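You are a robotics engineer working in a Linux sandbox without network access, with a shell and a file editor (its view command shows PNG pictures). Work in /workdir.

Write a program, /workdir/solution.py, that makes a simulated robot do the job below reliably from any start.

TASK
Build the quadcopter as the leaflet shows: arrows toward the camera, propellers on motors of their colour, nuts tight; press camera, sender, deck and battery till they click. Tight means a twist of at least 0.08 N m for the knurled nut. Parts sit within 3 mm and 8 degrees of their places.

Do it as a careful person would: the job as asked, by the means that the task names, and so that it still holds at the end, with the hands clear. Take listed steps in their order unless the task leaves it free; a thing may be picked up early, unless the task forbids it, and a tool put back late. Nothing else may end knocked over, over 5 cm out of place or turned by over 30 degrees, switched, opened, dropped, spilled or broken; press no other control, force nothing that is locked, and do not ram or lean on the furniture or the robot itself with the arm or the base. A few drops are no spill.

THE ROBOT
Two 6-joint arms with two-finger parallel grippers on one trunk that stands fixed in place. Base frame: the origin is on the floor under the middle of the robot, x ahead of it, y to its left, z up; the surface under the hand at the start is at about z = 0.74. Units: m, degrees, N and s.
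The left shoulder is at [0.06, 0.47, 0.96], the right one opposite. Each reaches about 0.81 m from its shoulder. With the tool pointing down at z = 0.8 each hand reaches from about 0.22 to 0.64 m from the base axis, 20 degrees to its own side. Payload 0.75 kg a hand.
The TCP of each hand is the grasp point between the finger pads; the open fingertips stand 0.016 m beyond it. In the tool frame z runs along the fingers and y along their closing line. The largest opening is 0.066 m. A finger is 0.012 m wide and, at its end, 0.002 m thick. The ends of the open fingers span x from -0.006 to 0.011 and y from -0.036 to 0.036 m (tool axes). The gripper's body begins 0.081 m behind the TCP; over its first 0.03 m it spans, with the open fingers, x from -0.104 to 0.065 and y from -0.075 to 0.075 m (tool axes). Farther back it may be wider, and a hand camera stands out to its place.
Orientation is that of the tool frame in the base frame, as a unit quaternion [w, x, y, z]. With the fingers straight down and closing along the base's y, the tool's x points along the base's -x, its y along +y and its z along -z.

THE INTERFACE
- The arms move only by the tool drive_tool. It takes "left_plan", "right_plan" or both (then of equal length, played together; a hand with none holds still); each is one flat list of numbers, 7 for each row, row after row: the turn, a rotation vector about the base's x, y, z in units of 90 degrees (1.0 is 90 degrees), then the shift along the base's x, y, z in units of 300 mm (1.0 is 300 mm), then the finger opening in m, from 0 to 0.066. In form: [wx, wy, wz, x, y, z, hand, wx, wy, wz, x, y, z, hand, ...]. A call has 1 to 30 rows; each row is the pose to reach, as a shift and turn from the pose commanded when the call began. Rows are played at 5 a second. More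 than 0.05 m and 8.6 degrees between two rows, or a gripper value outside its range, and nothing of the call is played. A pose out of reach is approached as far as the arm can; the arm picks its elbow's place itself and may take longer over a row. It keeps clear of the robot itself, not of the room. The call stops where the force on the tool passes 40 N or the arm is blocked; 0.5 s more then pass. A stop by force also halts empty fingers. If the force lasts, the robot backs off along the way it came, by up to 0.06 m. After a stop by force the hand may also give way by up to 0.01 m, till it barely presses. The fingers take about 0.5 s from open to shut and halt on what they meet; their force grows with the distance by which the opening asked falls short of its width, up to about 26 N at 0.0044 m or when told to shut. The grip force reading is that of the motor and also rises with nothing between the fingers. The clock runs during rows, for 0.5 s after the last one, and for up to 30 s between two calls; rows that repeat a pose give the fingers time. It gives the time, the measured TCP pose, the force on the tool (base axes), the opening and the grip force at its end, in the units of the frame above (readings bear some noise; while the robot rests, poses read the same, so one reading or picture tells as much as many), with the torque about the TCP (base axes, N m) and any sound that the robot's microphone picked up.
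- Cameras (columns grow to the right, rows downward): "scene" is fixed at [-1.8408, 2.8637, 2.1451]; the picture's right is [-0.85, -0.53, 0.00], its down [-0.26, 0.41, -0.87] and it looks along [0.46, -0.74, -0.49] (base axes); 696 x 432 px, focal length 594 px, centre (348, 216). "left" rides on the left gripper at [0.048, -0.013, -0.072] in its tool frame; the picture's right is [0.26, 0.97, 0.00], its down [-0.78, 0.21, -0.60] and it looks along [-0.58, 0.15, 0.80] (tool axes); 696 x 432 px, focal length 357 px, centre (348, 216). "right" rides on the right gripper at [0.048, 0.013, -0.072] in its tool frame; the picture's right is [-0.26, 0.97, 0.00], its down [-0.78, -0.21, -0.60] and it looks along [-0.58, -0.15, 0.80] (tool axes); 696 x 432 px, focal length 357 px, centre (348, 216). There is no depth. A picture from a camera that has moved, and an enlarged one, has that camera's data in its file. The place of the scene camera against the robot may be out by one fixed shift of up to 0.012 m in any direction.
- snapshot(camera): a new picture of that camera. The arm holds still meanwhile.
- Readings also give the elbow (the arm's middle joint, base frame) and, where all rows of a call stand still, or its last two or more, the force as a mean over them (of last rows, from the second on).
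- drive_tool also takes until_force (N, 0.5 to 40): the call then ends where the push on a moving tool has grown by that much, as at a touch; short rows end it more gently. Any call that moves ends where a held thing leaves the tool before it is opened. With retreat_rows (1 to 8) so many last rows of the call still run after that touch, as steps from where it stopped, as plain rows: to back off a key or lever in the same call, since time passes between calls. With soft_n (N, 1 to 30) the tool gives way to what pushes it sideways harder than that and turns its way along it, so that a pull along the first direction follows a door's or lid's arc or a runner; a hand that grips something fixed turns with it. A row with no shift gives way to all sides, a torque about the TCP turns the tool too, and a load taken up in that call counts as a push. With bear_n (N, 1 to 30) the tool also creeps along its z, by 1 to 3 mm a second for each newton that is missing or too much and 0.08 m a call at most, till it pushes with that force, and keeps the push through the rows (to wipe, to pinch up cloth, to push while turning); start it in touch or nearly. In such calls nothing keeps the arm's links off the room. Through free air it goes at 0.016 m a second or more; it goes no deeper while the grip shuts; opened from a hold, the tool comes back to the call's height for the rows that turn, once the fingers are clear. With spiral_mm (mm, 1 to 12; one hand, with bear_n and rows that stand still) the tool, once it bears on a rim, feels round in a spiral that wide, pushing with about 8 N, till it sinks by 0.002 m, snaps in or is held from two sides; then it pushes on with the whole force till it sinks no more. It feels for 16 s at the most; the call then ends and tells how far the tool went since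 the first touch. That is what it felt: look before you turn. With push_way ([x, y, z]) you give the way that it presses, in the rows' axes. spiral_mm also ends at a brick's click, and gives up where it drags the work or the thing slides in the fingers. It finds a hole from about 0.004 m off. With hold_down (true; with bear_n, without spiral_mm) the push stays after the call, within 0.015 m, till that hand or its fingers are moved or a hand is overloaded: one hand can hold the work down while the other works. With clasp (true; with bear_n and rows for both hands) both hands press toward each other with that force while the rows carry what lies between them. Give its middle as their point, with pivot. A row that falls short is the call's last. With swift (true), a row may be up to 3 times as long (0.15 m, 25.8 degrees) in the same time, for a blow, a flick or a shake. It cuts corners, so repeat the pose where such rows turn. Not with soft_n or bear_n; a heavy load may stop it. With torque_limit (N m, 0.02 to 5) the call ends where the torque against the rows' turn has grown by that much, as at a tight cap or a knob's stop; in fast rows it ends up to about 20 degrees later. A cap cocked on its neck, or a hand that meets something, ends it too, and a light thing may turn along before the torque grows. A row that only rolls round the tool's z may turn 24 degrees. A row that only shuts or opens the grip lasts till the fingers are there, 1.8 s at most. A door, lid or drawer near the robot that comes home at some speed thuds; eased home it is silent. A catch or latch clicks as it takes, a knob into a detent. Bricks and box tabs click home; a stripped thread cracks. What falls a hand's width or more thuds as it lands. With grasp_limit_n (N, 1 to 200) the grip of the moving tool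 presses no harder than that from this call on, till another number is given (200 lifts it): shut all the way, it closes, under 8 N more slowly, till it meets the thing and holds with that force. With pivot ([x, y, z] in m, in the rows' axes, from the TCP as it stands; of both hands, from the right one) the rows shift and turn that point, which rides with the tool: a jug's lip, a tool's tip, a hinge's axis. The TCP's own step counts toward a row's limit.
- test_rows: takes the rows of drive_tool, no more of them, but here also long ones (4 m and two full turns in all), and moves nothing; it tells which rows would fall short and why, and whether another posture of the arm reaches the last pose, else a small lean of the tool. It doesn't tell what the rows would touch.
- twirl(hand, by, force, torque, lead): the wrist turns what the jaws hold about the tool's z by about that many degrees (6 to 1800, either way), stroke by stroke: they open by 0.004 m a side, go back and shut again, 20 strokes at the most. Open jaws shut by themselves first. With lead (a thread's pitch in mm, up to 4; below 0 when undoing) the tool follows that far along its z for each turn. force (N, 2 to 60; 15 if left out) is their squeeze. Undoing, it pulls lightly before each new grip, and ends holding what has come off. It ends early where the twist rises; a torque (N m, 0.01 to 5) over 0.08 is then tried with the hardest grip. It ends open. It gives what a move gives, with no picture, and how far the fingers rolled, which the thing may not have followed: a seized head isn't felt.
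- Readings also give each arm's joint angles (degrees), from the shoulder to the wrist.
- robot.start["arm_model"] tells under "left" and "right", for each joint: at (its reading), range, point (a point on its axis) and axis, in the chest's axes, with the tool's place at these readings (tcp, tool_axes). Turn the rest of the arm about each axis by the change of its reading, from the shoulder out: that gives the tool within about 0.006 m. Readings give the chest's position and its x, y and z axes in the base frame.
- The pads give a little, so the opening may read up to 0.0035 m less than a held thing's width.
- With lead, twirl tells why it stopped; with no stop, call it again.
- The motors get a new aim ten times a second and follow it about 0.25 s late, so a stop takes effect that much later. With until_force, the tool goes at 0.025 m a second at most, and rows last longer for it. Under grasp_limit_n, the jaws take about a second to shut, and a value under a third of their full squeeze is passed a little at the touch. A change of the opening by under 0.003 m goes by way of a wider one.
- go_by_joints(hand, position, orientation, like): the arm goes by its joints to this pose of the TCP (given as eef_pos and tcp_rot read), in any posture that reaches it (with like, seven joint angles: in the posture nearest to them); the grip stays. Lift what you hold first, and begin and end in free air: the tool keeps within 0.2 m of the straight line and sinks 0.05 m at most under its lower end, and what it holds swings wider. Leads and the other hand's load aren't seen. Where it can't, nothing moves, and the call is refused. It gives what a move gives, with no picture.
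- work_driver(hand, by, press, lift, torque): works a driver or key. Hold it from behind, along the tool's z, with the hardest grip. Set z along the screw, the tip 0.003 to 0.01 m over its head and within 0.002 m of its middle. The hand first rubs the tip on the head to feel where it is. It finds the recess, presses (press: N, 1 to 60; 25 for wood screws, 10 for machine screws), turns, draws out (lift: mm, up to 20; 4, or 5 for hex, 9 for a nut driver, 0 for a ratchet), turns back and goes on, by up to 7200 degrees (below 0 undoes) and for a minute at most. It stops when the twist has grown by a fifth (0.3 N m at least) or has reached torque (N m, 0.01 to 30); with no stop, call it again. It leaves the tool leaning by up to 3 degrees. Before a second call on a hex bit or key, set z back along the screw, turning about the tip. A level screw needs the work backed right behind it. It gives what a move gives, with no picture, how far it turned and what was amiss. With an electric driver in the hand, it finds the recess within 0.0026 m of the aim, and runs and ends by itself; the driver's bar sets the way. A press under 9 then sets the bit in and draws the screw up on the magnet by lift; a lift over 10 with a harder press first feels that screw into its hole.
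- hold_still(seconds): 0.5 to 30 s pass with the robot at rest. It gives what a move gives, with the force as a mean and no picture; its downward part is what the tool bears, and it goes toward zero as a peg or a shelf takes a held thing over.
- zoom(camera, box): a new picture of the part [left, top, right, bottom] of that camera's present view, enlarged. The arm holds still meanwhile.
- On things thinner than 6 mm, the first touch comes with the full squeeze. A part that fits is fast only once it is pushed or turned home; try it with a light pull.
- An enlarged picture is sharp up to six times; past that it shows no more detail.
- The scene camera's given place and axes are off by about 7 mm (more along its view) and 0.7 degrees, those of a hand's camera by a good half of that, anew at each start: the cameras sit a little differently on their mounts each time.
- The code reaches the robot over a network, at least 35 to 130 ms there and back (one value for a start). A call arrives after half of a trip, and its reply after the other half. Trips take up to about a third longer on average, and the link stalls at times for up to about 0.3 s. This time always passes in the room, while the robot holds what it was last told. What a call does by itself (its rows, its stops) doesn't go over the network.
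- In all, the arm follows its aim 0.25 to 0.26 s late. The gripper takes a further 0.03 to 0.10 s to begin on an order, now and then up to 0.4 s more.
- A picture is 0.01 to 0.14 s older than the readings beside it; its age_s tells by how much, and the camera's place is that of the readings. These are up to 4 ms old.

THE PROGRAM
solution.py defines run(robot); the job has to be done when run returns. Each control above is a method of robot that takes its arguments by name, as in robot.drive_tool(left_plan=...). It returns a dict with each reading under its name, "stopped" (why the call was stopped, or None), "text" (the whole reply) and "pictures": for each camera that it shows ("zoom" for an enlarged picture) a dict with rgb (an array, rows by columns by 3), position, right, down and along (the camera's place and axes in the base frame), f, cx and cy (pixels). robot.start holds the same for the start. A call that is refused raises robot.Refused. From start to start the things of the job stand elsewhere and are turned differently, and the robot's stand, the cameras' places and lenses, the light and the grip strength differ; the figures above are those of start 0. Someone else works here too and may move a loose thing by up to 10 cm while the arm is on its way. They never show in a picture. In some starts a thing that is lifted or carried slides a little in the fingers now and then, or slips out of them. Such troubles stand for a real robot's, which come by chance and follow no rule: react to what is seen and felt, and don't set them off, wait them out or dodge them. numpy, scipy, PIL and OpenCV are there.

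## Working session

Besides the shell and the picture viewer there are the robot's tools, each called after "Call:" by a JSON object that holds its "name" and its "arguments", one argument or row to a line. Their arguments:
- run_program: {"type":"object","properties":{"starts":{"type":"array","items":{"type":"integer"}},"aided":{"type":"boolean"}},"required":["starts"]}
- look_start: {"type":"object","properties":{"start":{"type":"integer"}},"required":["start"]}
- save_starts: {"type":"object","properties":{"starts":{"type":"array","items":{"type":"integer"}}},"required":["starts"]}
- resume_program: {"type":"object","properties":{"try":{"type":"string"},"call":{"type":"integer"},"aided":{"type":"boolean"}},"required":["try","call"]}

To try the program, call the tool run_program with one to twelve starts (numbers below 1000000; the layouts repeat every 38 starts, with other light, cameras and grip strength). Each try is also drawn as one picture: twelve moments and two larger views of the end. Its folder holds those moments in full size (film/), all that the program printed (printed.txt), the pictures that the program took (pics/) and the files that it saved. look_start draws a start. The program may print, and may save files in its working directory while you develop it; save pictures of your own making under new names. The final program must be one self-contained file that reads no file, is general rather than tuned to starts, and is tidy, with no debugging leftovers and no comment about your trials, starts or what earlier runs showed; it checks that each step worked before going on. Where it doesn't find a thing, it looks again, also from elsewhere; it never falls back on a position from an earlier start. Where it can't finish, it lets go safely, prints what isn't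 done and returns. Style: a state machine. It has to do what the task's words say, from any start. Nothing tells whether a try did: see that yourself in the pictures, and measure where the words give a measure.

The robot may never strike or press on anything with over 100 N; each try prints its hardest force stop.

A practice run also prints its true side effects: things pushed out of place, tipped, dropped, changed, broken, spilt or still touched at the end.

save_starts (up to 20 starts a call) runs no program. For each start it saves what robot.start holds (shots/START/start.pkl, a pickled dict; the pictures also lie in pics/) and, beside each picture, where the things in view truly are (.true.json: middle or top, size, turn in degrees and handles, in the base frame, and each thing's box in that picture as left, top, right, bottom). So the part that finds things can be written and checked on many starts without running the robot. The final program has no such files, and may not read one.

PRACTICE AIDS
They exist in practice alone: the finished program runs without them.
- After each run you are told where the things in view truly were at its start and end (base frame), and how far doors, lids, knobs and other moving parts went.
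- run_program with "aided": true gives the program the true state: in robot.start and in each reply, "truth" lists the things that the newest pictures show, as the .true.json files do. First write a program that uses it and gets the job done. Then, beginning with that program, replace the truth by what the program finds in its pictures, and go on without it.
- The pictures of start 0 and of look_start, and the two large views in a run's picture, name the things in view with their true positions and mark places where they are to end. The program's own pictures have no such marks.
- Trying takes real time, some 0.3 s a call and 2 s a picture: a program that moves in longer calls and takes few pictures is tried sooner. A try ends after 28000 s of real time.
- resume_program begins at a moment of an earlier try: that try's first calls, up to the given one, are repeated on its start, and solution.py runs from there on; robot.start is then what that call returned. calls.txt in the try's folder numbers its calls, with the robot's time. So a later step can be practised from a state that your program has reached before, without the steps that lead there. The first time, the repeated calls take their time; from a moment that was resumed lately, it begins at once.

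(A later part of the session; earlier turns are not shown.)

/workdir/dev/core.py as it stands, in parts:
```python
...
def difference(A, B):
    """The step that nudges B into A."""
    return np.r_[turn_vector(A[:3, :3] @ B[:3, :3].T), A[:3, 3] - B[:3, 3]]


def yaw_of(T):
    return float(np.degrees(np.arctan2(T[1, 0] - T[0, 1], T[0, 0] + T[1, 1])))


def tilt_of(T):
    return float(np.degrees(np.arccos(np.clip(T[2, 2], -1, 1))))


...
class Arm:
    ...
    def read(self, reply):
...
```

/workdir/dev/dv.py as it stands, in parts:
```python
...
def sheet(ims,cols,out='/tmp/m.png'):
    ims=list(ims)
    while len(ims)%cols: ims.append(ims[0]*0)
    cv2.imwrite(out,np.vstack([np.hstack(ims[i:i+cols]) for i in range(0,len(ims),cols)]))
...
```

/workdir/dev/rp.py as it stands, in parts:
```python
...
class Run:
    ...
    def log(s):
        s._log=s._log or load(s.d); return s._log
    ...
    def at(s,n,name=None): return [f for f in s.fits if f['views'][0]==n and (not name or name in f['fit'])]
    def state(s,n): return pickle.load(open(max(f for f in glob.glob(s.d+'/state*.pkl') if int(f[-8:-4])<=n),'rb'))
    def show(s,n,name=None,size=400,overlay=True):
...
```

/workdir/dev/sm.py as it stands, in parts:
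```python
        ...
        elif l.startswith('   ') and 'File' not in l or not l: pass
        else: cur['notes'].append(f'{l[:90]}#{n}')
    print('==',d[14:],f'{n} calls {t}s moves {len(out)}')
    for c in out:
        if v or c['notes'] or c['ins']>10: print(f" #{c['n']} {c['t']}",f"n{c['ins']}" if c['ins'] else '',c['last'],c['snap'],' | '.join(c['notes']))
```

Call:
{"name": "run_program", "arguments": {
  "starts": [0,2,3,4,5,6,7,10,23,27],
  "aided": true
}}

```text
start 0: the program ran to its end; ended at 981 s after 850 calls; force stops 0; side effects: none; picture: runs/021_start0/film.png
truly, at the start (base frame, m): quadcopter frame middle [0.445, 0.056, 0.763], turned 76.0 degrees; orange stack spacer middle [0.43, 0.265, 0.753], turned -90.0 degrees; blue flight board middle [0.5, 0.265, 0.754], turned -90.0 degrees; purple standoff middle [0.499, 0.497, 0.754], turned -113.0 degrees; purple standoff middle [0.611, 0.346, 0.754], turned -101.0 degrees; blue propeller middle [0.371, -0.297, 0.756], turned -87.0 degrees; green propeller middle [0.503, -0.304, 0.756], turned -98.0 degrees; blue propeller middle [0.569, -0.308, 0.756], turned -89.0 degrees; green propeller middle [0.437, -0.301, 0.756], turned -100.0 degrees; white flight camera middle [0.413, 0.443, 0.754], turned 51.0 degrees; silver video sender middle [0.453, 0.479, 0.762], turned 118.0 degrees; top deck middle [0.51, 0.41, 0.757], turned -90.0 degrees; yellow flight battery middle [0.52, 0.335, 0.759], turned -90.0 degrees; knurled nut middle [0.587, -0.17, 0.75], turned -161.0 degrees; knurled nut middle [0.417, -0.168, 0.75], turned 177.0 degrees; knurled nut middle [0.353, -0.096, 0.746], turned 162.0 degrees
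truly, at the end (base frame, m): quadcopter frame middle [0.355, -0.014, 0.763], turned 88.0 degrees; blue propeller middle [0.435, -0.098, 0.774], turned -92.0 degrees; green propeller middle [0.44, 0.066, 0.774], turned -92.0 degrees; white flight camera middle [0.424, -0.016, 0.761], turned 88.0 degrees; top deck middle [0.355, -0.014, 0.785], turned -92.0 degrees; yellow flight battery middle [0.355, -0.014, 0.797], turned -92.0 degrees; knurled nut middle [0.44, 0.066, 0.784], turned 179.0 degrees; grey electronics tray middle [0.455, 0.335, 0.747], turned -90.0 degrees; grey propeller tray middle [0.469, -0.279, 0.749], turned -93.0 degrees; yellow duster middle [0.641, -0.544, 0.757], its own corners [[0.704, -0.486, 0.744], [0.755, -0.56, 0.753], [0.523, -0.554, 0.741], [0.655, -0.481, 0.754]], 32% lying open
left 0 1696s cpu 102

start 2: the program ran to its end; ended at 1148 s after 1022 calls; force stops 0; side effects: none; picture: runs/021_start2/film.png
truly, at the start (base frame, m): quadcopter frame middle [0.478, -0.093, 0.763], turned -90.0 degrees; red power board middle [0.353, 0.14, 0.754], turned -3.0 degrees; orange stack spacer middle [0.423, 0.137, 0.753], turned -93.0 degrees; blue flight board middle [0.493, 0.133, 0.754], turned -93.0 degrees; purple standoff middle [0.382, 0.087, 0.758], turned 64.0 degrees; purple standoff middle [0.394, 0.322, 0.758], turned 30.0 degrees; purple standoff middle [0.322, 0.26, 0.758], turned 135.0 degrees; blue propeller middle [0.355, -0.463, 0.756], turned -84.0 degrees; green propeller middle [0.487, -0.464, 0.756], turned -95.0 degrees; blue propeller middle [0.553, -0.464, 0.756], turned -86.0 degrees; green propeller middle [0.421, -0.463, 0.756], turned -97.0 degrees; top deck middle [0.51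, 0.278, 0.757], turned -93.0 degrees; yellow flight battery middle [0.566, 0.151, 0.759], turned -179.0 degrees; knurled nut middle [0.627, -0.407, 0.746], turned 86.0 degrees; knurled nut middle [0.61, 0.011, 0.746], turned -45.0 degrees; grey electronics tray middle [0.451, 0.205, 0.747], turned -93.0 degrees
truly, at the end (base frame, m): quadcopter frame middle [0.362, -0.032, 0.763], turned 178.0 degrees; red power board middle [0.362, -0.032, 0.754], turned 178.0 degrees; orange stack spacer middle [0.362, -0.032, 0.759], turned -92.0 degrees; blue flight board middle [0.362, -0.033, 0.765], turned 178.0 degrees; purple standoff middle [0.343, -0.078, 0.765], turned 3.0 degrees; purple standoff middle [0.346, 0.014, 0.765], turned -145.0 degrees; blue propeller middle [0.277, -0.111, 0.774], turned -2.0 degrees; green propeller middle [0.283, 0.052, 0.774], turned 177.0 degrees; blue propeller middle [0.446, 0.047, 0.774], turned -1.0 degrees; green propeller middle [0.441, -0.117, 0.774], turned 176.0 degrees; white flight camera middle [0.364, 0.037, 0.761], turned 179.0 degrees; silver video sender middle [0.359, -0.096, 0.773], turned 178.0 degrees; top deck middle [0.362, -0.032, 0.785], turned 178.0 degrees; yellow flight battery middle [0.566, 0.151, 0.759], turned -179.0 degrees; knurled nut middle [0.282, 0.052, 0.784], turned -160.0 degrees; knurled nut middle [0.277, -0.111, 0.784], turned 139.0 degrees
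left 2 1864s cpu 123

start 3: the program ran to its end; ended at 276 s after 258 calls; force stops 0; side effects: quad power is still touched; picture: runs/021_start3/film.png
truly, at the start (base frame, m): quadcopter frame middle [0.532, -0.113, 0.763], turned -91.0 degrees; red power board middle [0.41, 0.115, 0.754], turned 0.0 degrees; orange stack spacer middle [0.48, 0.115, 0.753], turned -90.0 degrees; blue flight board middle [0.55, 0.115, 0.754], turned -90.0 degrees; purple standoff middle [0.617, 0.144, 0.758], turned -45.0 degrees; purple standoff middle [0.492, 0.214, 0.758], turned 40.0 degrees; purple standoff middle [0.378, 0.252, 0.758], turned 36.0 degrees; purple standoff middle [0.417, 0.074, 0.758], turned 46.0 degrees; blue propeller middle [0.406, -0.43, 0.756], turned -84.0 degrees; green propeller middle [0.538, -0.43, 0.756], turned -95.0 degrees; blue propeller middle [0.604, -0.43, 0.756], turned -86.0 degrees; green propeller middle [0.472, -0.43, 0.756], turned -97.0 degrees; white flight camera middle [0.367, -0.024, 0.75], turned 152.0 degrees; silver video sender middle [0.521, 0.349, 0.762], turned -111.0 degrees; top deck middle [0.592, 0.211, 0.75], turned 77.0 degrees; yellow flight battery middle [0.452, 0.382, 0.755], turned -22.0 degrees
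truly, at the end (base frame, m): quadcopter frame middle [0.414, -0.062, 0.763], turned 90.0 degrees; red power board middle [0.289, 0.466, 1.007], turned -90.0 degrees; orange stack spacer middle [0.48, 0.115, 0.753], turned -90.0 degrees; blue flight board middle [0.55, 0.115, 0.754], turned -90.0 degrees; purple standoff middle [0.617, 0.144, 0.758], turned -46.0 degrees; purple standoff middle [0.492, 0.214, 0.758], turned 40.0 degrees; purple standoff middle [0.417, 0.074, 0.758], turned 46.0 degrees; blue propeller middle [0.406, -0.43, 0.756], turned -84.0 degrees; green propeller middle [0.538, -0.43, 0.756], turned -95.0 degrees; blue propeller middle [0.604, -0.43, 0.756], turned -86.0 degrees; green propeller middle [0.472, -0.43, 0.756], turned -97.0 degrees; silver video sender middle [0.521, 0.349, 0.762], turned -111.0 degrees; top deck middle [0.592, 0.211, 0.75], turned 77.0 degrees; yellow flight battery middle [0.452, 0.382, 0.755], turned -22.0 degrees; knurled nut middle [0.339, -0.369, 0.746], turned 143.0 degrees; knurled nut middle [0.382, -0.143, 0.746], turned -37.0 degrees
left 19 469s cpu 42

start 4: the program ran to its end; ended at 464 s after 643 calls; force stops 0; side effects: quad brain is still touched; picture: runs/021_start4/film.png
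truly, at the start (base frame, m): quadcopter frame middle [0.552, -0.094, 0.763], turned -85.0 degrees; red power board middle [0.41, 0.115, 0.754], turned 0.0 degrees; orange stack spacer middle [0.48, 0.115, 0.753], turned -90.0 degrees; blue flight board middle [0.55, 0.115, 0.754], turned -90.0 degrees; purple standoff middle [0.38, 0.245, 0.758], turned -49.0 degrees; purple standoff middle [0.587, 0.338, 0.754], turned -86.0 degrees; purple standoff middle [0.412, 0.263, 0.758], turned 144.0 degrees; purple standoff middle [0.354, -0.046, 0.754], turned 141.0 degrees; blue propeller middle [0.421, -0.447, 0.756], turned -86.0 degrees; green propeller middle [0.553, -0.452, 0.756], turned -97.0 degrees; blue propeller middle [0.619, -0.454, 0.756], turned -88.0 degrees; green propeller middle [0.487, -0.449, 0.756], turned -99.0 degrees; white flight camera middle [0.378, -0.165, 0.75], turned -8.0 degrees; silver video sender middle [0.602, 0.092, 0.766], turned -155.0 degrees; top deck middle [0.531, 0.228, 0.755], turned -22.0 degrees; yellow flight battery middle [0.514, 0.341, 0.755], turned 96.0 degrees
truly, at the end (base frame, m): quadcopter frame middle [0.399, -0.054, 0.763], turned 0.0 degrees; red power board middle [0.399, -0.054, 0.754], turned 0.0 degrees; orange stack spacer middle [0.399, -0.055, 0.759], turned -180.0 degrees; blue flight board middle [0.303, 0.47, 1.01], turned -180.0 degrees; purple standoff middle [0.354, -0.046, 0.754], turned 141.0 degrees; blue propeller middle [0.421, -0.447, 0.756], turned -86.0 degrees; green propeller middle [0.553, -0.452, 0.756], turned -97.0 degrees; blue propeller middle [0.619, -0.454, 0.756], turned -88.0 degrees; green propeller middle [0.487, -0.449, 0.756], turned -99.0 degrees; white flight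 camera middle [0.378, -0.165, 0.75], turned -8.0 degrees; top deck middle [0.531, 0.228, 0.755], turned -22.0 degrees; yellow flight battery middle [0.514, 0.341, 0.755], turned 96.0 degrees; knurled nut middle [0.473, -0.252, 0.746], turned 101.0 degrees; knurled nut middle [0.385, -0.451, 0.75], turned -103.0 degrees; knurled nut middle [0.655, -0.349, 0.75], turned -23.0 degrees; knurled nut middle [0.395, -0.243, 0.746], turned 9.0 degrees
left 17 975s cpu 85

start 5: the program ran to its end; ended at 1497 s after 1411 calls; force stops 0; side effects: none; picture: runs/021_start5/film.png
truly, at the start (base frame, m): quadcopter frame middle [0.522, -0.008, 0.763], turned 180.0 degrees; red power board middle [0.36, 0.265, 0.754], turned 0.0 degrees; orange stack spacer middle [0.43, 0.265, 0.753], turned -90.0 degrees; blue flight board middle [0.5, 0.265, 0.754], turned -90.0 degrees; purple standoff middle [0.521, 0.386, 0.758], turned 84.0 degrees; purple standoff middle [0.32, 0.454, 0.758], turned -87.0 degrees; purple standoff middle [0.596, 0.233, 0.758], turned -146.0 degrees; blue propeller middle [0.383, -0.283, 0.756], turned -83.0 degrees; green propeller middle [0.515, -0.281, 0.756], turned -94.0 degrees; blue propeller middle [0.581, -0.281, 0.756], turned -85.0 degrees; green propeller middle [0.449, -0.282, 0.756], turned -96.0 degrees; white flight camera middle [0.349, -0.088, 0.75], turned 60.0 degrees; silver video sender middle [0.392, -0.042, 0.762], turned -139.0 degrees; top deck middle [0.394, 0.494, 0.746], turned -84.0 degrees; yellow flight battery middle [0.333, 0.162, 0.755], turned 100.0 degrees; knurled nut middle [0.398, 0.141, 0.746], turned 88.0 degrees
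truly, at the end (base frame, m): quadcopter frame middle [0.364, -0.021, 0.763], turned 7.0 degrees; blue propeller middle [0.292, -0.112, 0.774], turned -173.0 degrees; green propeller middle [0.456, -0.092, 0.774], turned -173.0 degrees; white flight camera middle [0.372, -0.089, 0.761], turned 6.0 degrees; top deck middle [0.364, -0.021, 0.785], turned -173.0 degrees; yellow flight battery middle [0.364, -0.021, 0.797], turned 6.0 degrees; knurled nut middle [0.455, -0.092, 0.784], turned 156.0 degrees; grey electronics tray middle [0.455, 0.335, 0.747], turned -90.0 degrees; grey propeller tray middle [0.482, -0.258, 0.749], turned -89.0 degrees; yellow duster middle [0.641, -0.544, 0.757], its own corners [[0.705, -0.486, 0.744], [0.755, -0.559, 0.753], [0.523, -0.554, 0.741], [0.655, -0.481, 0.754]], 32% lying open
left 1 2634s cpu 163

start 6: the program ran to its end; ended at 989 s after 862 calls; force stops 0; side effects: none; picture: runs/021_start6/film.png
truly, at the start (base frame, m): quadcopter frame middle [0.502, 0.06, 0.763], turned -178.0 degrees; red power board middle [0.36, 0.265, 0.754], turned 0.0 degrees; orange stack spacer middle [0.43, 0.265, 0.753], turned -90.0 degrees; blue flight board middle [0.5, 0.265, 0.754], turned -90.0 degrees; purple standoff middle [0.576, 0.276, 0.758], turned -156.0 degrees; purple standoff middle [0.463, 0.441, 0.758], turned -78.0 degrees; purple standoff middle [0.508, 0.504, 0.754], turned -29.0 degrees; purple standoff middle [0.481, 0.336, 0.758], turned -78.0 degrees; blue propeller middle [0.349, -0.292, 0.756], turned -87.0 degrees; green propeller middle [0.481, -0.299, 0.756], turned -98.0 degrees; blue propeller middle [0.547, -0.303, 0.756], turned -89.0 degrees; green propeller middle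 [0.415, -0.295, 0.756], turned -100.0 degrees; silver video sender middle [0.541, 0.236, 0.766], turned -75.0 degrees; top deck middle [0.389, 0.526, 0.746], turned 91.0 degrees; yellow flight battery middle [0.551, 0.366, 0.759], turned 77.0 degrees; knurled nut middle [0.428, -0.082, 0.746], turned -38.0 degrees
truly, at the end (base frame, m): quadcopter frame middle [0.387, -0.004, 0.763], turned -20.0 degrees; red power board middle [0.386, -0.003, 0.754], turned -20.0 degrees; purple standoff middle [0.355, -0.04, 0.765], turned -105.0 degrees; purple standoff middle [0.387, 0.045, 0.765], turned -28.0 degrees; green propeller middle [0.338, 0.101, 0.774], turned 160.0 degrees; white flight camera middle [0.363, -0.068, 0.761], turned -20.0 degrees; top deck middle [0.387, -0.004, 0.785], turned -20.0 degrees; yellow flight battery middle [0.551, 0.366, 0.759], turned 77.0 degrees; knurled nut middle [0.308, 0.083, 0.746], turned 94.0 degrees; knurled nut middle [0.338, 0.102, 0.784], turned -115.0 degrees; grey electronics tray middle [0.455, 0.335, 0.747], turned -90.0 degrees; grey propeller tray middle [0.445, -0.274, 0.749], turned -93.0 degrees; yellow duster middle [0.641, -0.544, 0.757], its own corners [[0.704, -0.486, 0.744], [0.755, -0.56, 0.753], [0.523, -0.554, 0.741], [0.655, -0.481, 0.754]], 32% lying open
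left 3 1571s cpu 106

start 7: the program ran to its end; ended at 1366 s after 1063 calls; force stops 0; side effects: none; picture: runs/021_start7/film.png
truly, at the start (base frame, m): quadcopter frame middle [0.443, -0.063, 0.763], turned 80.0 degrees; red power board middle [0.31, 0.165, 0.754], turned 0.0 degrees; orange stack spacer middle [0.38, 0.165, 0.753], turned -90.0 degrees; blue flight board middle [0.45, 0.165, 0.754], turned -90.0 degrees; purple standoff middle [0.432, 0.378, 0.754], turned -80.0 degrees; purple standoff middle [0.498, 0.097, 0.754], turned -133.0 degrees; purple standoff middle [0.6, 0.242, 0.754], turned 47.0 degrees; purple standoff middle [0.408, 0.378, 0.754], turned 82.0 degrees; blue propeller middle [0.329, -0.399, 0.756], turned -81.0 degrees; green propeller middle [0.46, -0.392, 0.756], turned -92.0 degrees; green propeller middle [0.395, -0.395, 0.756], turned -94.0 degrees; white flight camera middle [0.375, 0.436, 0.75], turned 172.0 degrees; top deck middle [0.46, 0.31, 0.757], turned -90.0 degrees; yellow flight battery middle [0.511, 0.229, 0.759], turned 83.0 degrees; knurled nut middle [0.433, -0.229, 0.746], turned -165.0 degrees; grey electronics tray middle [0.405, 0.235, 0.747], turned -90.0 degrees
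truly, at the end (base frame, m): quadcopter frame middle [0.337, -0.059, 0.763], turned 112.0 degrees; red power board middle [0.337, -0.058, 0.754], turned 112.0 degrees; orange stack spacer middle [0.337, -0.058, 0.759], turned -68.0 degrees; blue flight board middle [0.337, -0.058, 0.765], turned 112.0 degrees; purple standoff middle [0.288, -0.06, 0.765], turned -165.0 degrees; purple standoff middle [0.301, -0.091, 0.765], turned -157.0 degrees; blue propeller middle [0.23, -0.013, 0.774], turned -50.0 degrees; green propeller middle [0.382, 0.048, 0.774], turned 110.0 degrees; blue propeller middle [0.444, -0.104, 0.774], turned -68.0 degrees; green propeller middle [0.292, -0.165, 0.774], turned -68.0 degrees; white flight camera middle [0.401, -0.033, 0.761], turned 112.0 degrees; silver video sender middle [0.278, -0.083, 0.773], turned 112.0 degrees; top deck middle [0.337, -0.059, 0.785], turned -68.0 degrees; yellow flight battery middle [0.337, -0.059, 0.797], turned -68.0 degrees; knurled nut middle [0.382, 0.048, 0.784], turned -172.0 degrees; knurled nut middle [0.23, -0.013, 0.784], turned -108.0 degrees
left 2 2170s cpu 167

start 10: the program ran to its end; ended at 424 s after 371 calls; force stops 0; side effects: none; picture: runs/021_start10/film.png
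truly, at the start (base frame, m): quadcopter frame middle [0.451, -0.091, 0.763], turned -16.0 degrees; red power board middle [0.36, 0.115, 0.754], turned 0.0 degrees; orange stack spacer middle [0.43, 0.115, 0.753], turned -90.0 degrees; blue flight board middle [0.5, 0.115, 0.754], turned -90.0 degrees; purple standoff middle [0.561, 0.3, 0.758], turned -101.0 degrees; purple standoff middle [0.324, 0.127, 0.749], turned -92.0 degrees; purple standoff middle [0.45, 0.215, 0.758], turned 178.0 degrees; blue propeller middle [0.369, -0.438, 0.756], turned -82.0 degrees; blue propeller middle [0.567, -0.432, 0.756], turned -84.0 degrees; green propeller middle [0.435, -0.436, 0.756], turned -95.0 degrees; white flight camera middle [0.423, 0.339, 0.75], turned -107.0 degrees; silver video sender middle [0.279, 0.188, 0.762], turned 158.0 degrees; top deck middle [0.475, 0.285, 0.755], turned 95.0 degrees; yellow flight battery middle [0.561, 0.194, 0.759], turned -164.0 degrees; knurled nut middle [0.598, -0.089, 0.746], turned -78.0 degrees; grey electronics tray middle [0.455, 0.185, 0.747], turned -90.0 degrees
truly, at the end (base frame, m): quadcopter frame middle [0.361, -0.063, 0.763], turned 0.0 degrees; red power board middle [0.361, -0.064, 0.754], turned 0.0 degrees; orange stack spacer middle [0.361, -0.063, 0.759], turned -180.0 degrees; blue flight board middle [0.352, 0.025, 0.751], turned -173.0 degrees; purple standoff middle [0.561, 0.3, 0.758], turned -102.0 degrees; purple standoff middle [0.323, 0.127, 0.749], turned -91.0 degrees; purple standoff middle [0.264, 0.151, 0.754], turned -62.0 degrees; purple standoff middle [0.45, 0.215, 0.758], turned 178.0 degrees; blue propeller middle [0.369, -0.438, 0.756], turned -82.0 degrees; green propeller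 middle [0.501, -0.434, 0.756], turned -93.0 degrees; blue propeller middle [0.567, -0.432, 0.756], turned -84.0 degrees; green propeller middle [0.435, -0.436, 0.756], turned -95.0 degrees; white flight camera middle [0.423, 0.339, 0.75], turned -107.0 degrees; silver video sender middle [0.279, 0.188, 0.762], turned 158.0 degrees; top deck middle [0.475, 0.285, 0.755], turned 95.0 degrees; yellow flight battery middle [0.561, 0.194, 0.759], turned -164.0 degrees
left 17 628s cpu 54

start 23: the program ran to its end; ended at 1005 s after 857 calls; force stops 0; side effects: none; picture: runs/021_start23/film.png
truly, at the start (base frame, m): quadcopter frame middle [0.418, -0.026, 0.763], turned -89.0 degrees; red power board middle [0.35, 0.22, 0.754], turned -2.0 degrees; orange stack spacer middle [0.42, 0.217, 0.753], turned -92.0 degrees; blue flight board middle [0.49, 0.215, 0.754], turned -92.0 degrees; purple standoff middle [0.315, 0.309, 0.758], turned 35.0 degrees; purple standoff middle [0.412, 0.106, 0.754], turned -134.0 degrees; purple standoff middle [0.578, 0.241, 0.758], turned -153.0 degrees; blue propeller middle [0.349, -0.326, 0.756], turned -87.0 degrees; green propeller middle [0.481, -0.333, 0.756], turned -98.0 degrees; blue propeller middle [0.547, -0.337, 0.756], turned -89.0 degrees; green propeller middle [0.415, -0.33, 0.756], turned -100.0 degrees; white flight camera middle [0.544, 0.208, 0.754], turned -154.0 degrees; top deck middle [0.506, 0.359, 0.757], turned -92.0 degrees; yellow flight battery middle [0.513, 0.284, 0.759], turned -92.0 degrees; knurled nut middle [0.637, -0.376, 0.746], turned 154.0 degrees; knurled nut middle [0.603, -0.074, 0.746], turned -82.0 degrees
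truly, at the end (base frame, m): quadcopter frame middle [0.36, 0.017, 0.763], turned -92.0 degrees; blue propeller middle [0.439, -0.068, 0.774], turned -92.0 degrees; green propeller middle [0.445, 0.096, 0.774], turned 87.0 degrees; blue propeller middle [0.281, 0.101, 0.774], turned 88.0 degrees; green propeller middle [0.275, -0.062, 0.774], turned -92.0 degrees; white flight camera middle [0.291, 0.019, 0.761], turned -93.0 degrees; silver video sender middle [0.424, 0.015, 0.773], turned -92.0 degrees; top deck middle [0.36, 0.017, 0.785], turned -92.0 degrees; yellow flight battery middle [0.36, 0.017, 0.797], turned -92.0 degrees; knurled nut middle [0.439, -0.068, 0.784], turned -101.0 degrees; knurled nut middle [0.275, -0.062, 0.784], turned -159.0 degrees; knurled nut middle [0.445, 0.096, 0.784], turned -44.0 degrees; knurled nut middle [0.281, 0.102, 0.784], turned 18.0 degrees; grey propeller tray middle [0.445, -0.308, 0.749], turned -93.0 degrees; grey electronics tray middle [0.448, 0.286, 0.747], turned -92.0 degrees; teal junior t-shirt middle [0.666, 0.549, 0.778], its own corners (two of the hem, then the upper outer ends) [[0.659, 0.526, 0.773], [0.692, 0.547, 0.746], [0.607, 0.573, 0.745], [0.762, 0.61, 0.745]], the middle of its top edge [0.681, 0.619, 0.746], 17% lying open
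left 0 1664s cpu 97

start 27: the program ran to its end; ended at 1148 s after 985 calls; force stops 0; side effects: none; picture: runs/021_start27/film.png
truly, at the start (base frame, m): quadcopter frame middle [0.467, -0.176, 0.763], turned -167.0 degrees; red power board middle [0.36, 0.065, 0.754], turned 0.0 degrees; orange stack spacer middle [0.43, 0.065, 0.753], turned -90.0 degrees; blue flight board middle [0.5, 0.065, 0.754], turned -90.0 degrees; purple standoff middle [0.524, -0.034, 0.754], turned -146.0 degrees; purple standoff middle [0.362, -0.024, 0.754], turned 165.0 degrees; purple standoff middle [0.355, 0.254, 0.758], turned -146.0 degrees; blue propeller middle [0.348, -0.49, 0.756], turned -83.0 degrees; green propeller middle [0.48, -0.487, 0.756], turned -94.0 degrees; blue propeller middle [0.546, -0.486, 0.756], turned -85.0 degrees; green propeller middle [0.414, -0.489, 0.756], turned -96.0 degrees; white flight camera middle [0.273, 0.165, 0.75], turned 137.0 degrees; silver video sender middle [0.479, -0.036, 0.747], turned -2.0 degrees; top deck middle [0.377, 0.132, 0.75], turned 103.0 degrees; yellow flight battery middle [0.52, 0.135, 0.759], turned -90.0 degrees; knurled nut middle [0.629, -0.31, 0.746], turned -137.0 degrees
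truly, at the end (base frame, m): quadcopter frame middle [0.394, -0.181, 0.763], turned -52.0 degrees; red power board middle [0.394, -0.181, 0.754], turned -52.0 degrees; orange stack spacer middle [0.394, -0.181, 0.759], turned -142.0 degrees; blue flight board middle [0.393, -0.181, 0.765], turned -52.0 degrees; purple standoff middle [0.348, -0.196, 0.765], turned -22.0 degrees; purple standoff middle [0.368, -0.223, 0.765], turned -91.0 degrees; purple standoff middle [0.44, -0.166, 0.765], turned 138.0 degrees; blue propeller middle [0.279, -0.167, 0.774], turned -52.0 degrees; green propeller middle [0.407, -0.066, 0.774], turned 128.0 degrees; blue propeller middle [0.509, -0.195, 0.774], turned -52.0 degrees; green propeller middle [0.38, -0.296, 0.774], turned 129.0 degrees; white flight camera middle [0.34, -0.223, 0.761], turned -52.0 degrees; silver video sender middle [0.444, -0.141, 0.773], turned -51.0 degrees; top deck middle [0.394, -0.181, 0.785], turned -52.0 degrees; yellow flight battery middle [0.394, -0.181, 0.797], turned 128.0 degrees; knurled nut middle [0.279, -0.167, 0.784], turned -133.0 degrees
left 0 1983s cpu 138
```

```bash
cd /workdir/dev; python - <<'E'
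s=open('sm.py').read()
s=s.replace("""    for c in out:
        if v or""","""    key=lambda c:(c['t'][:8],re.sub(r'[#\\d.]+','',str(c['notes']))); prev=[]
    for c in out:
        prev.append(key(c))
        if c['notes'] and prev.count(key(c))>2: continue
        if v or""").replace("c['ins']>10","c['ins']>13").replace("f'{l[:90]}#{n}'","re.sub(r'the |where it was','',l[:80])+f'#{n}'")
open('sm.py','w').write(s)
E
python sm.py 021 | cut -c1-190
```

```text
== 021_start0 850 calls 1692s moves 28
 #850 finish    The quadcopter is built.#850
== 021_start10 371 calls 626s moves 8
 #150 flight board l seat t15/15 g13/13 n20 [-0.1 1.7 0.1 -0.4 0.4 -3. ]  INSERT: flight board does not go in#162 | There is no way to fit flight board.#200 | search#200 | survey#208 | surve
 #331 flight board r seat t0/0 g13/13    CARRY: flight board slipped out of fingers#347 | search#349
 #359 flight board r seat t0/0 g13/13    APPROACH: flight board is not #360 | search#363 | survey#371
 #371 finish    Not done: flight board, camera, sender, standoff, standoff, standoff, standoff, #371
== 021_start2 1022 calls 1860s moves 29
 #514 green propeller r seat t0/0 g13/13 n17 [ 0.8 1.9 0.2 -0. 0.2 -0. ]  
 #840 nut l seat t40/40 g13/13 n10 [-2.4 5.1 0.8 1. 4.4 -0.4]  INSPECT: nut is not #874 | search#877 | survey#885 | survey#930 | survey#976 | survey#1022
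 #1022 finish    Not done: nut, battery#1022
== 021_start23 857 calls 1659s moves 29
 #857 finish    The quadcopter is built.#857
== 021_start27 985 calls 1978s moves 33
 #259 sender r seat t40/50 g13/13 n17 [-2. 1.4 -0.2 1. -0.6 -0.2] snap 
 #479 blue propeller r seat t0/0 g13/13 n19 [-0.2 -1.1 0.2 -1. -0.1 0.4]  
 #985 finish    The quadcopter is built.#985
== 021_start3 258 calls 467s moves 5
 #103 power board l seat t30/30 g13/13 n21 [-1.3 1.2 0. -0.1 0.4 -3.7]  INSERT: power board does not go in#119 | There is no way to fit power board.#159 | search#159 | survey#167 | survey#21
 #258 finish    Not done: power board, spacer, flight board, camera, sender, standoff, standoff,#258
== 021_start4 643 calls 967s moves 17
 #147 flight board l seat t20/20 g13/13 n22 [-1.6 1.2 -0.1 -0.5 0.2 -3.7]  INSERT: flight board does not go in#160
 #202 flight board l seat t22/21 g0/8 n17 [-0.1 0.8 -0. -0.3 0.1 -3.4]  INSERT: flight board does not go in#205
 #643 finish    Not done: flight board, camera, sender, standoff, standoff, standoff, standoff, #643
== 021_start5 1411 calls 2631s moves 38
 #191 camera l seat t15/15 g13/8 n21 [-0.1 -0.1 -0. -0.6 -1.2 -4.3]  INSERT: camera does not go in#205
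 #245 camera l seat t15/15 g0/8 n16 [ 0.7 -0.1 0.3 -1.4 0.2 -4.3]  INSERT: camera does not go in#248
 #519 blue propeller r seat t0/0 g13/13 n10 [ -5. 30.2 -0.5 2.7 -2.2 -11.1]  INSERT: blue propeller does not go in#534 | There is no way to fit blue propeller.#552 | search#552 | survey#560
 #606 blue propeller r seat t1/0 g13/13 n23 [-1. 3.6 0.3 0.1 0.5 -8.1]  INSERT: frame is not #611 | search#655
 #663 blue propeller r seat t1/0 g13/13 n23 [ 0.1 6. 0.8 -0.2 0.8 -6.8]  INSERT: frame is not #668 | search#712
 #898 blue propeller r seat t1/0 g13/13 n10 [-0.3 -2.5 -0. -0.2 1.2 -2.3]  INSPECT: blue propeller does not sit in its place#921
 #954 green propeller r seat t0/0 g13/13 n7 [-0.5 -0. 0. -0.7 -0.5 0.2]  survey#983
 #1411 finish    Not done: green propeller#1411
== 021_start6 862 calls 1568s moves 33
 #363 deck l seat t0/0 g13/13    CARRY: deck slipped out of fingers#373 | search#375
 #730 nut l seat t10/10 g13/13    GRASP: nut is not #733 | search#741
 #749 nut l seat t0/0 g13/13    GRASP: nut is not #751 | search#758
 #850 nut l seat t0/0 g13/13    GRASP: nut is not #852
 #862 finish    Not done: nut, nut, battery#862
== 021_start7 1063 calls 2166s moves 36
 #94 frame r spot t0/0 g13/13    CARRY: frame slipped out of fingers#106 | search#109
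 #179 flight board l seat t5/5 g13/13    CARRY: flight board slipped out of fingers#190 | search#192
 #235 camera l spot t0/0 g13/13    GRASP: camera is not #237 | search#240
 #786 nut l drag t20/20 g5/13    drag#796 | search#799
 #807 nut r seat t5/5 g13/13    GRASP: fingers did not get round nut#810
 #818 nut r seat t5/5 g13/13    ALIGN: frame is not #830 | search#831 | survey#839
 #885 nut r seat t10/6 g0/13    ALIGN: frame is not #886 | search#887 | survey#895
 #1063 finish    Not done: blue propeller, blue propeller#1063
```

```bash
cd /workdir/dev; cat > mf.py <<'E'
"""mf.py run a-b ...: compact misfit trace"""
import sys,re
L=open(f'/workdir/runs/{sys.argv[1]}/out.txt').read().split('\n')
for a in sys.argv[2:]:
    a,b=map(int,a.split('-')); n=0; o=[]; q=[]
    for l in L:
        m=re.match(r'     (\d+) (.*) q(\S+) s(\d+)',l)
        if m: n=int(m[1]); q.append(m[3][1:]+'/'+m[4])
        if 'MISFIT' in l:
            v,F=[x.split() for x in re.findall(r'\[(.*?)\]',l)]
            if a<=n<=b: o.append(f"{n} t{float(v[0]):.0f},{float(v[1]):.0f} {v[3]},{v[4]},{v[5]} F{float(F[2]):.0f}"+(' '+' '.join(q) if len(q)>2 and len(q)<5 else ''))
        if not m: q=[]
    print(' | '.join(o),'\n')
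E
python mf.py 021_start5 200-243 530-552 606-655 905-921; python mf.py 021_start2 520-562 850-874;  python mf.py 021_start27 485-535; python rp.py 021_start5 4 350 220:cam 240:cam 534:prop 546:prop 550:prop 640:prop 700:prop 922:prop
```

```text
203 t1,1 -1.9,-1.6,-22.1 F2 | 205 t0,0 0.2,-0.4,-10.6 F2 | 207 t0,-0 0.5,-0.6,-9. F1 | 209 t0,-0 0.5,-0.6,-7.6 F2 | 211 t0,-0 0.2,-0.2,-5. F2 | 213 t0,0 0.3,-0.3,-4.5 F4 | 215 t0,-0 0.3,-0.3,-4.4 F5 | 217 t0,-0 0.2,-0.3,-4.4 F4 | 219 t0,0 -0.7,0.4,-4.2 F9 | 221 t0,0 -0.6,-0.,-4.3 F5 | 223 t0,0 -0.5,-0.2,-4.2 F5 | 225 t0,1 -1.6,0.6,-4.5 F5 | 227 t0,1 -1.4,0.3,-4.3 F6 | 229 t0,-0 0.3,-0.3,-4.4 F3 | 231 t0,0 0.,0.2,-4.3 F6 | 233 t0,0 -0.5,0.2,-4.4 F4 | 235 t-0,1 -1.6,-0.5,-4.5 F3 | 237 t-0,1 -1.8,-0.7,-4.4 F3 | 239 t-0,1 -2.1,-0.5,-4.3 F5 | 241 t-0,0 -0.5,-1.4,-4.3 F5 | 243 t-0,-0 -0.6,-1.2,-4.3 F4 

532 t-1,-1 2.7,-2.1,-31. F2 | 534 t-1,-0 -0.1,-1.8,-20.5 F1 | 536 t-2,-0 0.3,-1.,-19.2 F1 | 538 t-2,-1 0.7,-0.4,-17.9 F0 | 540 t-2,-1 0.8,-0.2,-17.2 F1 | 542 t-2,-1 0.7,-0.5,-16.1 F2 | 544 t-2,-1 0.9,-0.3,-14.6 F2 | 546 t-3,-1 0.6,-0.7,-13. F2 | 548 t-3,-1 0.8,-0.4,-11.7 F2 | 550 t-5,30 2.7,-2.2,-11.1 F10 .24/54 .43/123 .38/62 

607 t-5,29 1.9,0.3,-38.6 F1 .22/48 .44/118 .41/101 | 609 t0,1 -0.7,0.7,-27.7 F2 | 611 t0,1 -0.1,-0.6,-19.4 F2 | 613 t1,2 -0.1,0.3,-17.9 F0 | 615 t0,3 -0.1,0.4,-16.9 F2 | 617 t0,3 -0.3,0.2,-16.4 F2 | 619 t1,4 0.6,1.1,-13.2 F3 .54/152 .20/23 .20/24 | 621 t0,4 0.1,0.8,-10.9 F2 | 623 t-1,6 -0.3,0.6,-6.8 F13 | 625 t-1,6 -0.3,0.6,-7. F14 | 627 t-0,6 -0.2,0.4,-7.2 F5 | 629 t-0,6 -0.2,0.4,-7.1 F5 | 631 t-0,6 -0.3,0.3,-7.3 F5 | 633 t-0,6 -0.1,0.7,-7.8 F1 | 635 t0,5 -0.1,0.6,-8.4 F2 | 637 t-0,5 0.,0.6,-7.7 F2 | 639 t0,5 -0.,0.6,-7.9 F3 | 641 t-0,5 0.1,0.7,-7.4 F4 .57/156 .19/26 .20/28 | 643 t-0,5 0.,0.6,-7.7 F11 | 645 t-0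,4 -0.,0.6,-7.5 F12 | 647 t-1,4 -0.,0.7,-7.6 F4 .56/154 .18/25 .22/31 | 649 t-1,4 -0.,0.7,-7.6 F3 | 651 t-1,4 0.1,0.5,-8.1 F3 

905 t0,0 -0.6,0.1,-16.8 F1 | 907 t0,0 0.,0.6,-14.5 F2 | 909 t-0,-0 0.9,1.3,-11.8 F1 | 911 t-0,-1 -0.4,1.2,-2.7 F8 | 913 t-0,-2 -0.5,1.2,-2.7 F6 | 915 t-0,-2 -0.4,1.2,-2.3 F5 | 917 t-0,-2 -0.2,1.2,-2.3 F5 

525 t1,-0 2.9,-0.2,-27.3 F0 | 527 t0,0 2.,-1.3,-17.4 F2 | 529 t0,0 1.1,-1.,-16.1 F4 | 531 t0,0 1.,-1.1,-16.1 F7 | 533 t0,1 1.,-1.1,-16.1 F5 | 535 t0,1 1.,-1.1,-16.2 F4 | 537 t0,1 0.4,-1.5,-16.2 F10 | 539 t0,1 0.4,-1.3,-16.3 F4 | 541 t0,1 0.7,-0.9,-15.9 F5 | 543 t1,1 0.3,-0.2,-15.7 F2 | 545 t1,1 -0.6,0.1,-15.4 F2 | 547 t1,2 -0.1,0.4,-14.3 F2 | 549 t1,2 -0.1,0.4,-13.8 F1 | 551 t1,1 0.1,0.3,-12.9 F2 | 553 t1,2 0.1,0.3,-11.5 F2 | 555 t1,2 0.1,0.1,-1.4 F1 | 557 t1,2 -0.,0.2,-0. F2 

852 t0,0 1.8,1.7,-19.1 F2 | 854 t-1,0 1.3,1.7,-7. F1 | 856 t-1,1 -0.1,1.8,-5.1 F1 | 858 t-1,0 0.1,1.4,-4.3 F5 | 860 t-1,0 0.1,1.5,-4.2 F6 | 862 t-1,0 0.,1.6,-4.1 F5 | 864 t-2,0 -0.1,1.7,-4.1 F5 | 866 t-3,-0 0.,1.7,-4. F6 | 868 t-2,5 1.4,4.4,-0.8 F3 .39/17 .43/16 .67/96 | 870 t-2,5 1.,4.4,-0.4 F7 .39/14 .39/16 .66/96 

491 t3,0 -2.8,1.3,-26.7 F3 .11/29 .46/139 .57/123 | 493 t-1,1 -0.4,-1.3,-26. F-3 | 495 t-1,-0 0.2,-0.2,-17.9 F0 | 497 t-1,-0 0.8,0.5,-15.9 F2 | 499 t-1,-0 0.7,0.3,-15. F5 | 501 t-1,-0 0.7,0.3,-15.1 F6 | 503 t-1,-0 0.7,0.2,-15.1 F6 | 505 t-1,-0 0.6,0.1,-15. F4 | 507 t-1,-0 0.5,-0.,-15.2 F6 | 509 t-0,-0 1.,0.5,-15.2 F2 | 511 t-0,-0 1.,0.6,-15.2 F3 | 513 t-0,-0 1.,0.5,-15.2 F4 | 515 t-0,-0 1.,0.5,-15.2 F6 | 517 t-0,0 -0.9,0.3,-15.2 F2 | 519 t-0,0 -0.9,0.5,-13.9 F2 | 521 t-0,-0 -0.7,0.4,-12.7 F2 | 523 t-0,-0 -0.8,0.4,-11.8 F2 | 525 t-0,-1 -0.6,0.5,-10.7 F2 | 527 t-0,-1 -1.,-0.1,0.4 F1 
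```

View /tmp/m.png

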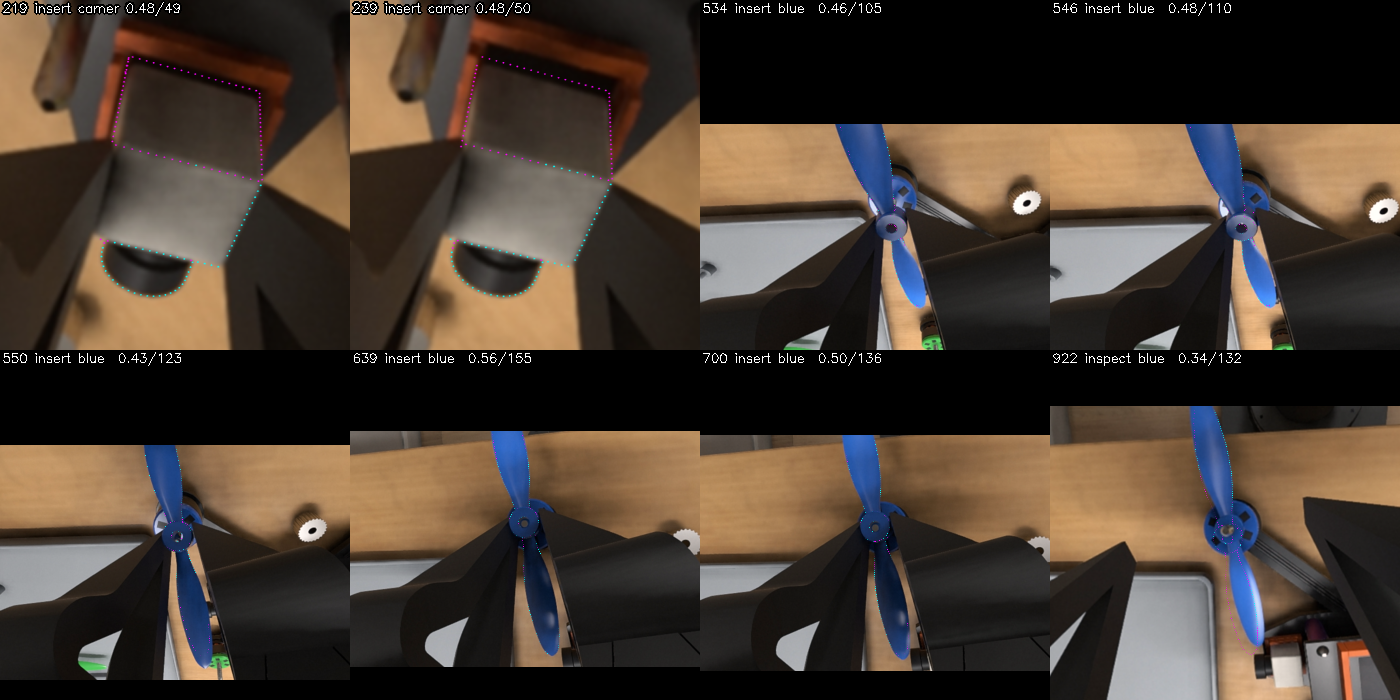

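```bash
cd /workdir/dev
python - <<'E'
from rp import *
ims=[]
for d,L in (('021_start10',[(360,None)]),('021_start6',[(738,None),(755,None)]),('021_start7',[(238,None),(829,None)]),('021_start5',[(653,None)])):
    r=Run(d)
    for n,k in L:
        n=[m for m in sorted(r.V) if m>=n-1 and r.at(m)][0]; ims.append(r.show(n,k,600)); print(d,n,[(f['fit'],round(f['q'],2),round(f['support']),difference(f['T'],f['guess']).round(1)) for f in r.at(n)])
sheet(ims,2)
r=Run('021_start10'); print([t for t in r.log[360]['r']['truth'] if 'flight b' in t['name'] and 'blue' in t['name']],[ (p[1][:3,3],tilt_of(p[1]),yaw_of(p[1])) for p in r.state(359)['parts'] if p[0]=='flight board'])
E
for s in 5 7; do awk '/ check /,/ finish /' ../runs/021_start$s/out.txt | grep -v "nut\|#" ; done
```

```text
021_start10 361 [('flight board', np.float64(0.0), 2, array([ 0. ,  0. , -5.2, -8.4, 11.6,  0. ])), ('flight board', np.float64(0.07), 15, array([ 0. ,  0. ,  6.9,  5.6, 33.6,  0. ]))]
021_start6 738 [('nut', np.float64(0.31), 33, array([ 0. ,  0. , -5.2,  0. ,  0. ,  0. ])), ('nut', np.float64(0.31), 33, array([ 0. ,  0. , -5.2,  0. ,  0. ,  0. ]))]
021_start6 755 [('nut', np.float64(0.36), 37, array([-0. ,  0. , -2.3,  0. ,  0. ,  0. ])), ('nut', np.float64(0.36), 37, array([-0. ,  0. , -2.3,  0. ,  0. ,  0. ]))]
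021_start7 238 [('camera', np.float64(0.1), 30, array([-0.1,  0. ,  0.4, -5.8,  0.9, -0.1])), ('camera', np.float64(0.0), 0, array([-0. , -0. , -5.2,  0.1,  0.9, -0. ]))]
021_start7 828 [('nut', np.float64(0.49), 40, array([ 0.2, -0.6, -0. , -0.2, -0.1, -0.1]))]
021_start5 653 [('blue propeller', np.float64(0.58), 166, array([ 0.1, -0. ,  0. , -0. ,  0. ,  0. ])), ('frame', np.float64(0.18), 28, array([ 0.3, -0. ,  0.3, -0.6,  0.2, -0.3])), ('frame', np.float64(0.19), 25, array([ 0.1,  0.1,  0.9, -1.4,  1. ,  0.1]))]
[{'name': 'blue flight board', 'centre': [0.352, 0.025, 0.751], 'size': [0.038, 0.038, 0.006], 'yaw': -173.0, 'tilt': 152, 'foot_top_z': [0.74, 0.763]}] [(array([ 287.87, -164.6 ,  743.02]), 0.1309747048393052, 162.16352719237983)]
     1406 frame q0.40 s557 [-0.1  0.1  0.4 -0.5 -1.7  1.3]
     1410 deck q0.40 s707 [-0.4  0.3 -0.  -0.   0.2 -0.4]
     1406 blue propeller q0.62 s493 [-0.7  0.7 -0.2 -0.   0.8  0.4]
     1410 green propeller q0.66 s254 [ 0.5 -0.9  0.9  0.   1.   0.5]
     1410 blue propeller q0.65 s518 [-0.9  0.4  0.2 -0.7 -1.3  1.3]
     1410 green propeller q0.68 s468 [-2.  -2.2 -1.1  3.4 -2.3  5.7]
     1410 battery q0.46 s374 [-0.   0.3 -0.5 -0.3 -0.2 -0.4]
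     1058 frame q0.51 s700 [-0.   0.1 -0.1  0.  -0.2  0.1]
     1062 deck q0.36 s634 [-0.5  0.1  0.   0.   0.1 -0.4]
     1058 blue propeller q0.00 s0 [0. 0. 0. 0. 0. 0.]
     1062 green propeller q0.77 s615 [-0.3 -0.  -2.2 -0.2 -0.2  0.1]
     1058 blue propeller q0.05 s21 [ 0.2 -0.3 -4.3  0.3 -0.2  0.7]
     1062 green propeller q0.76 s607 [ 0.3 -0.3 -0.1  0.1  0.8 -0.3]
     1062 battery q0.52 s404 [-2.2 -1.3 -0.1  0.4 -0.7 -0.1]
```

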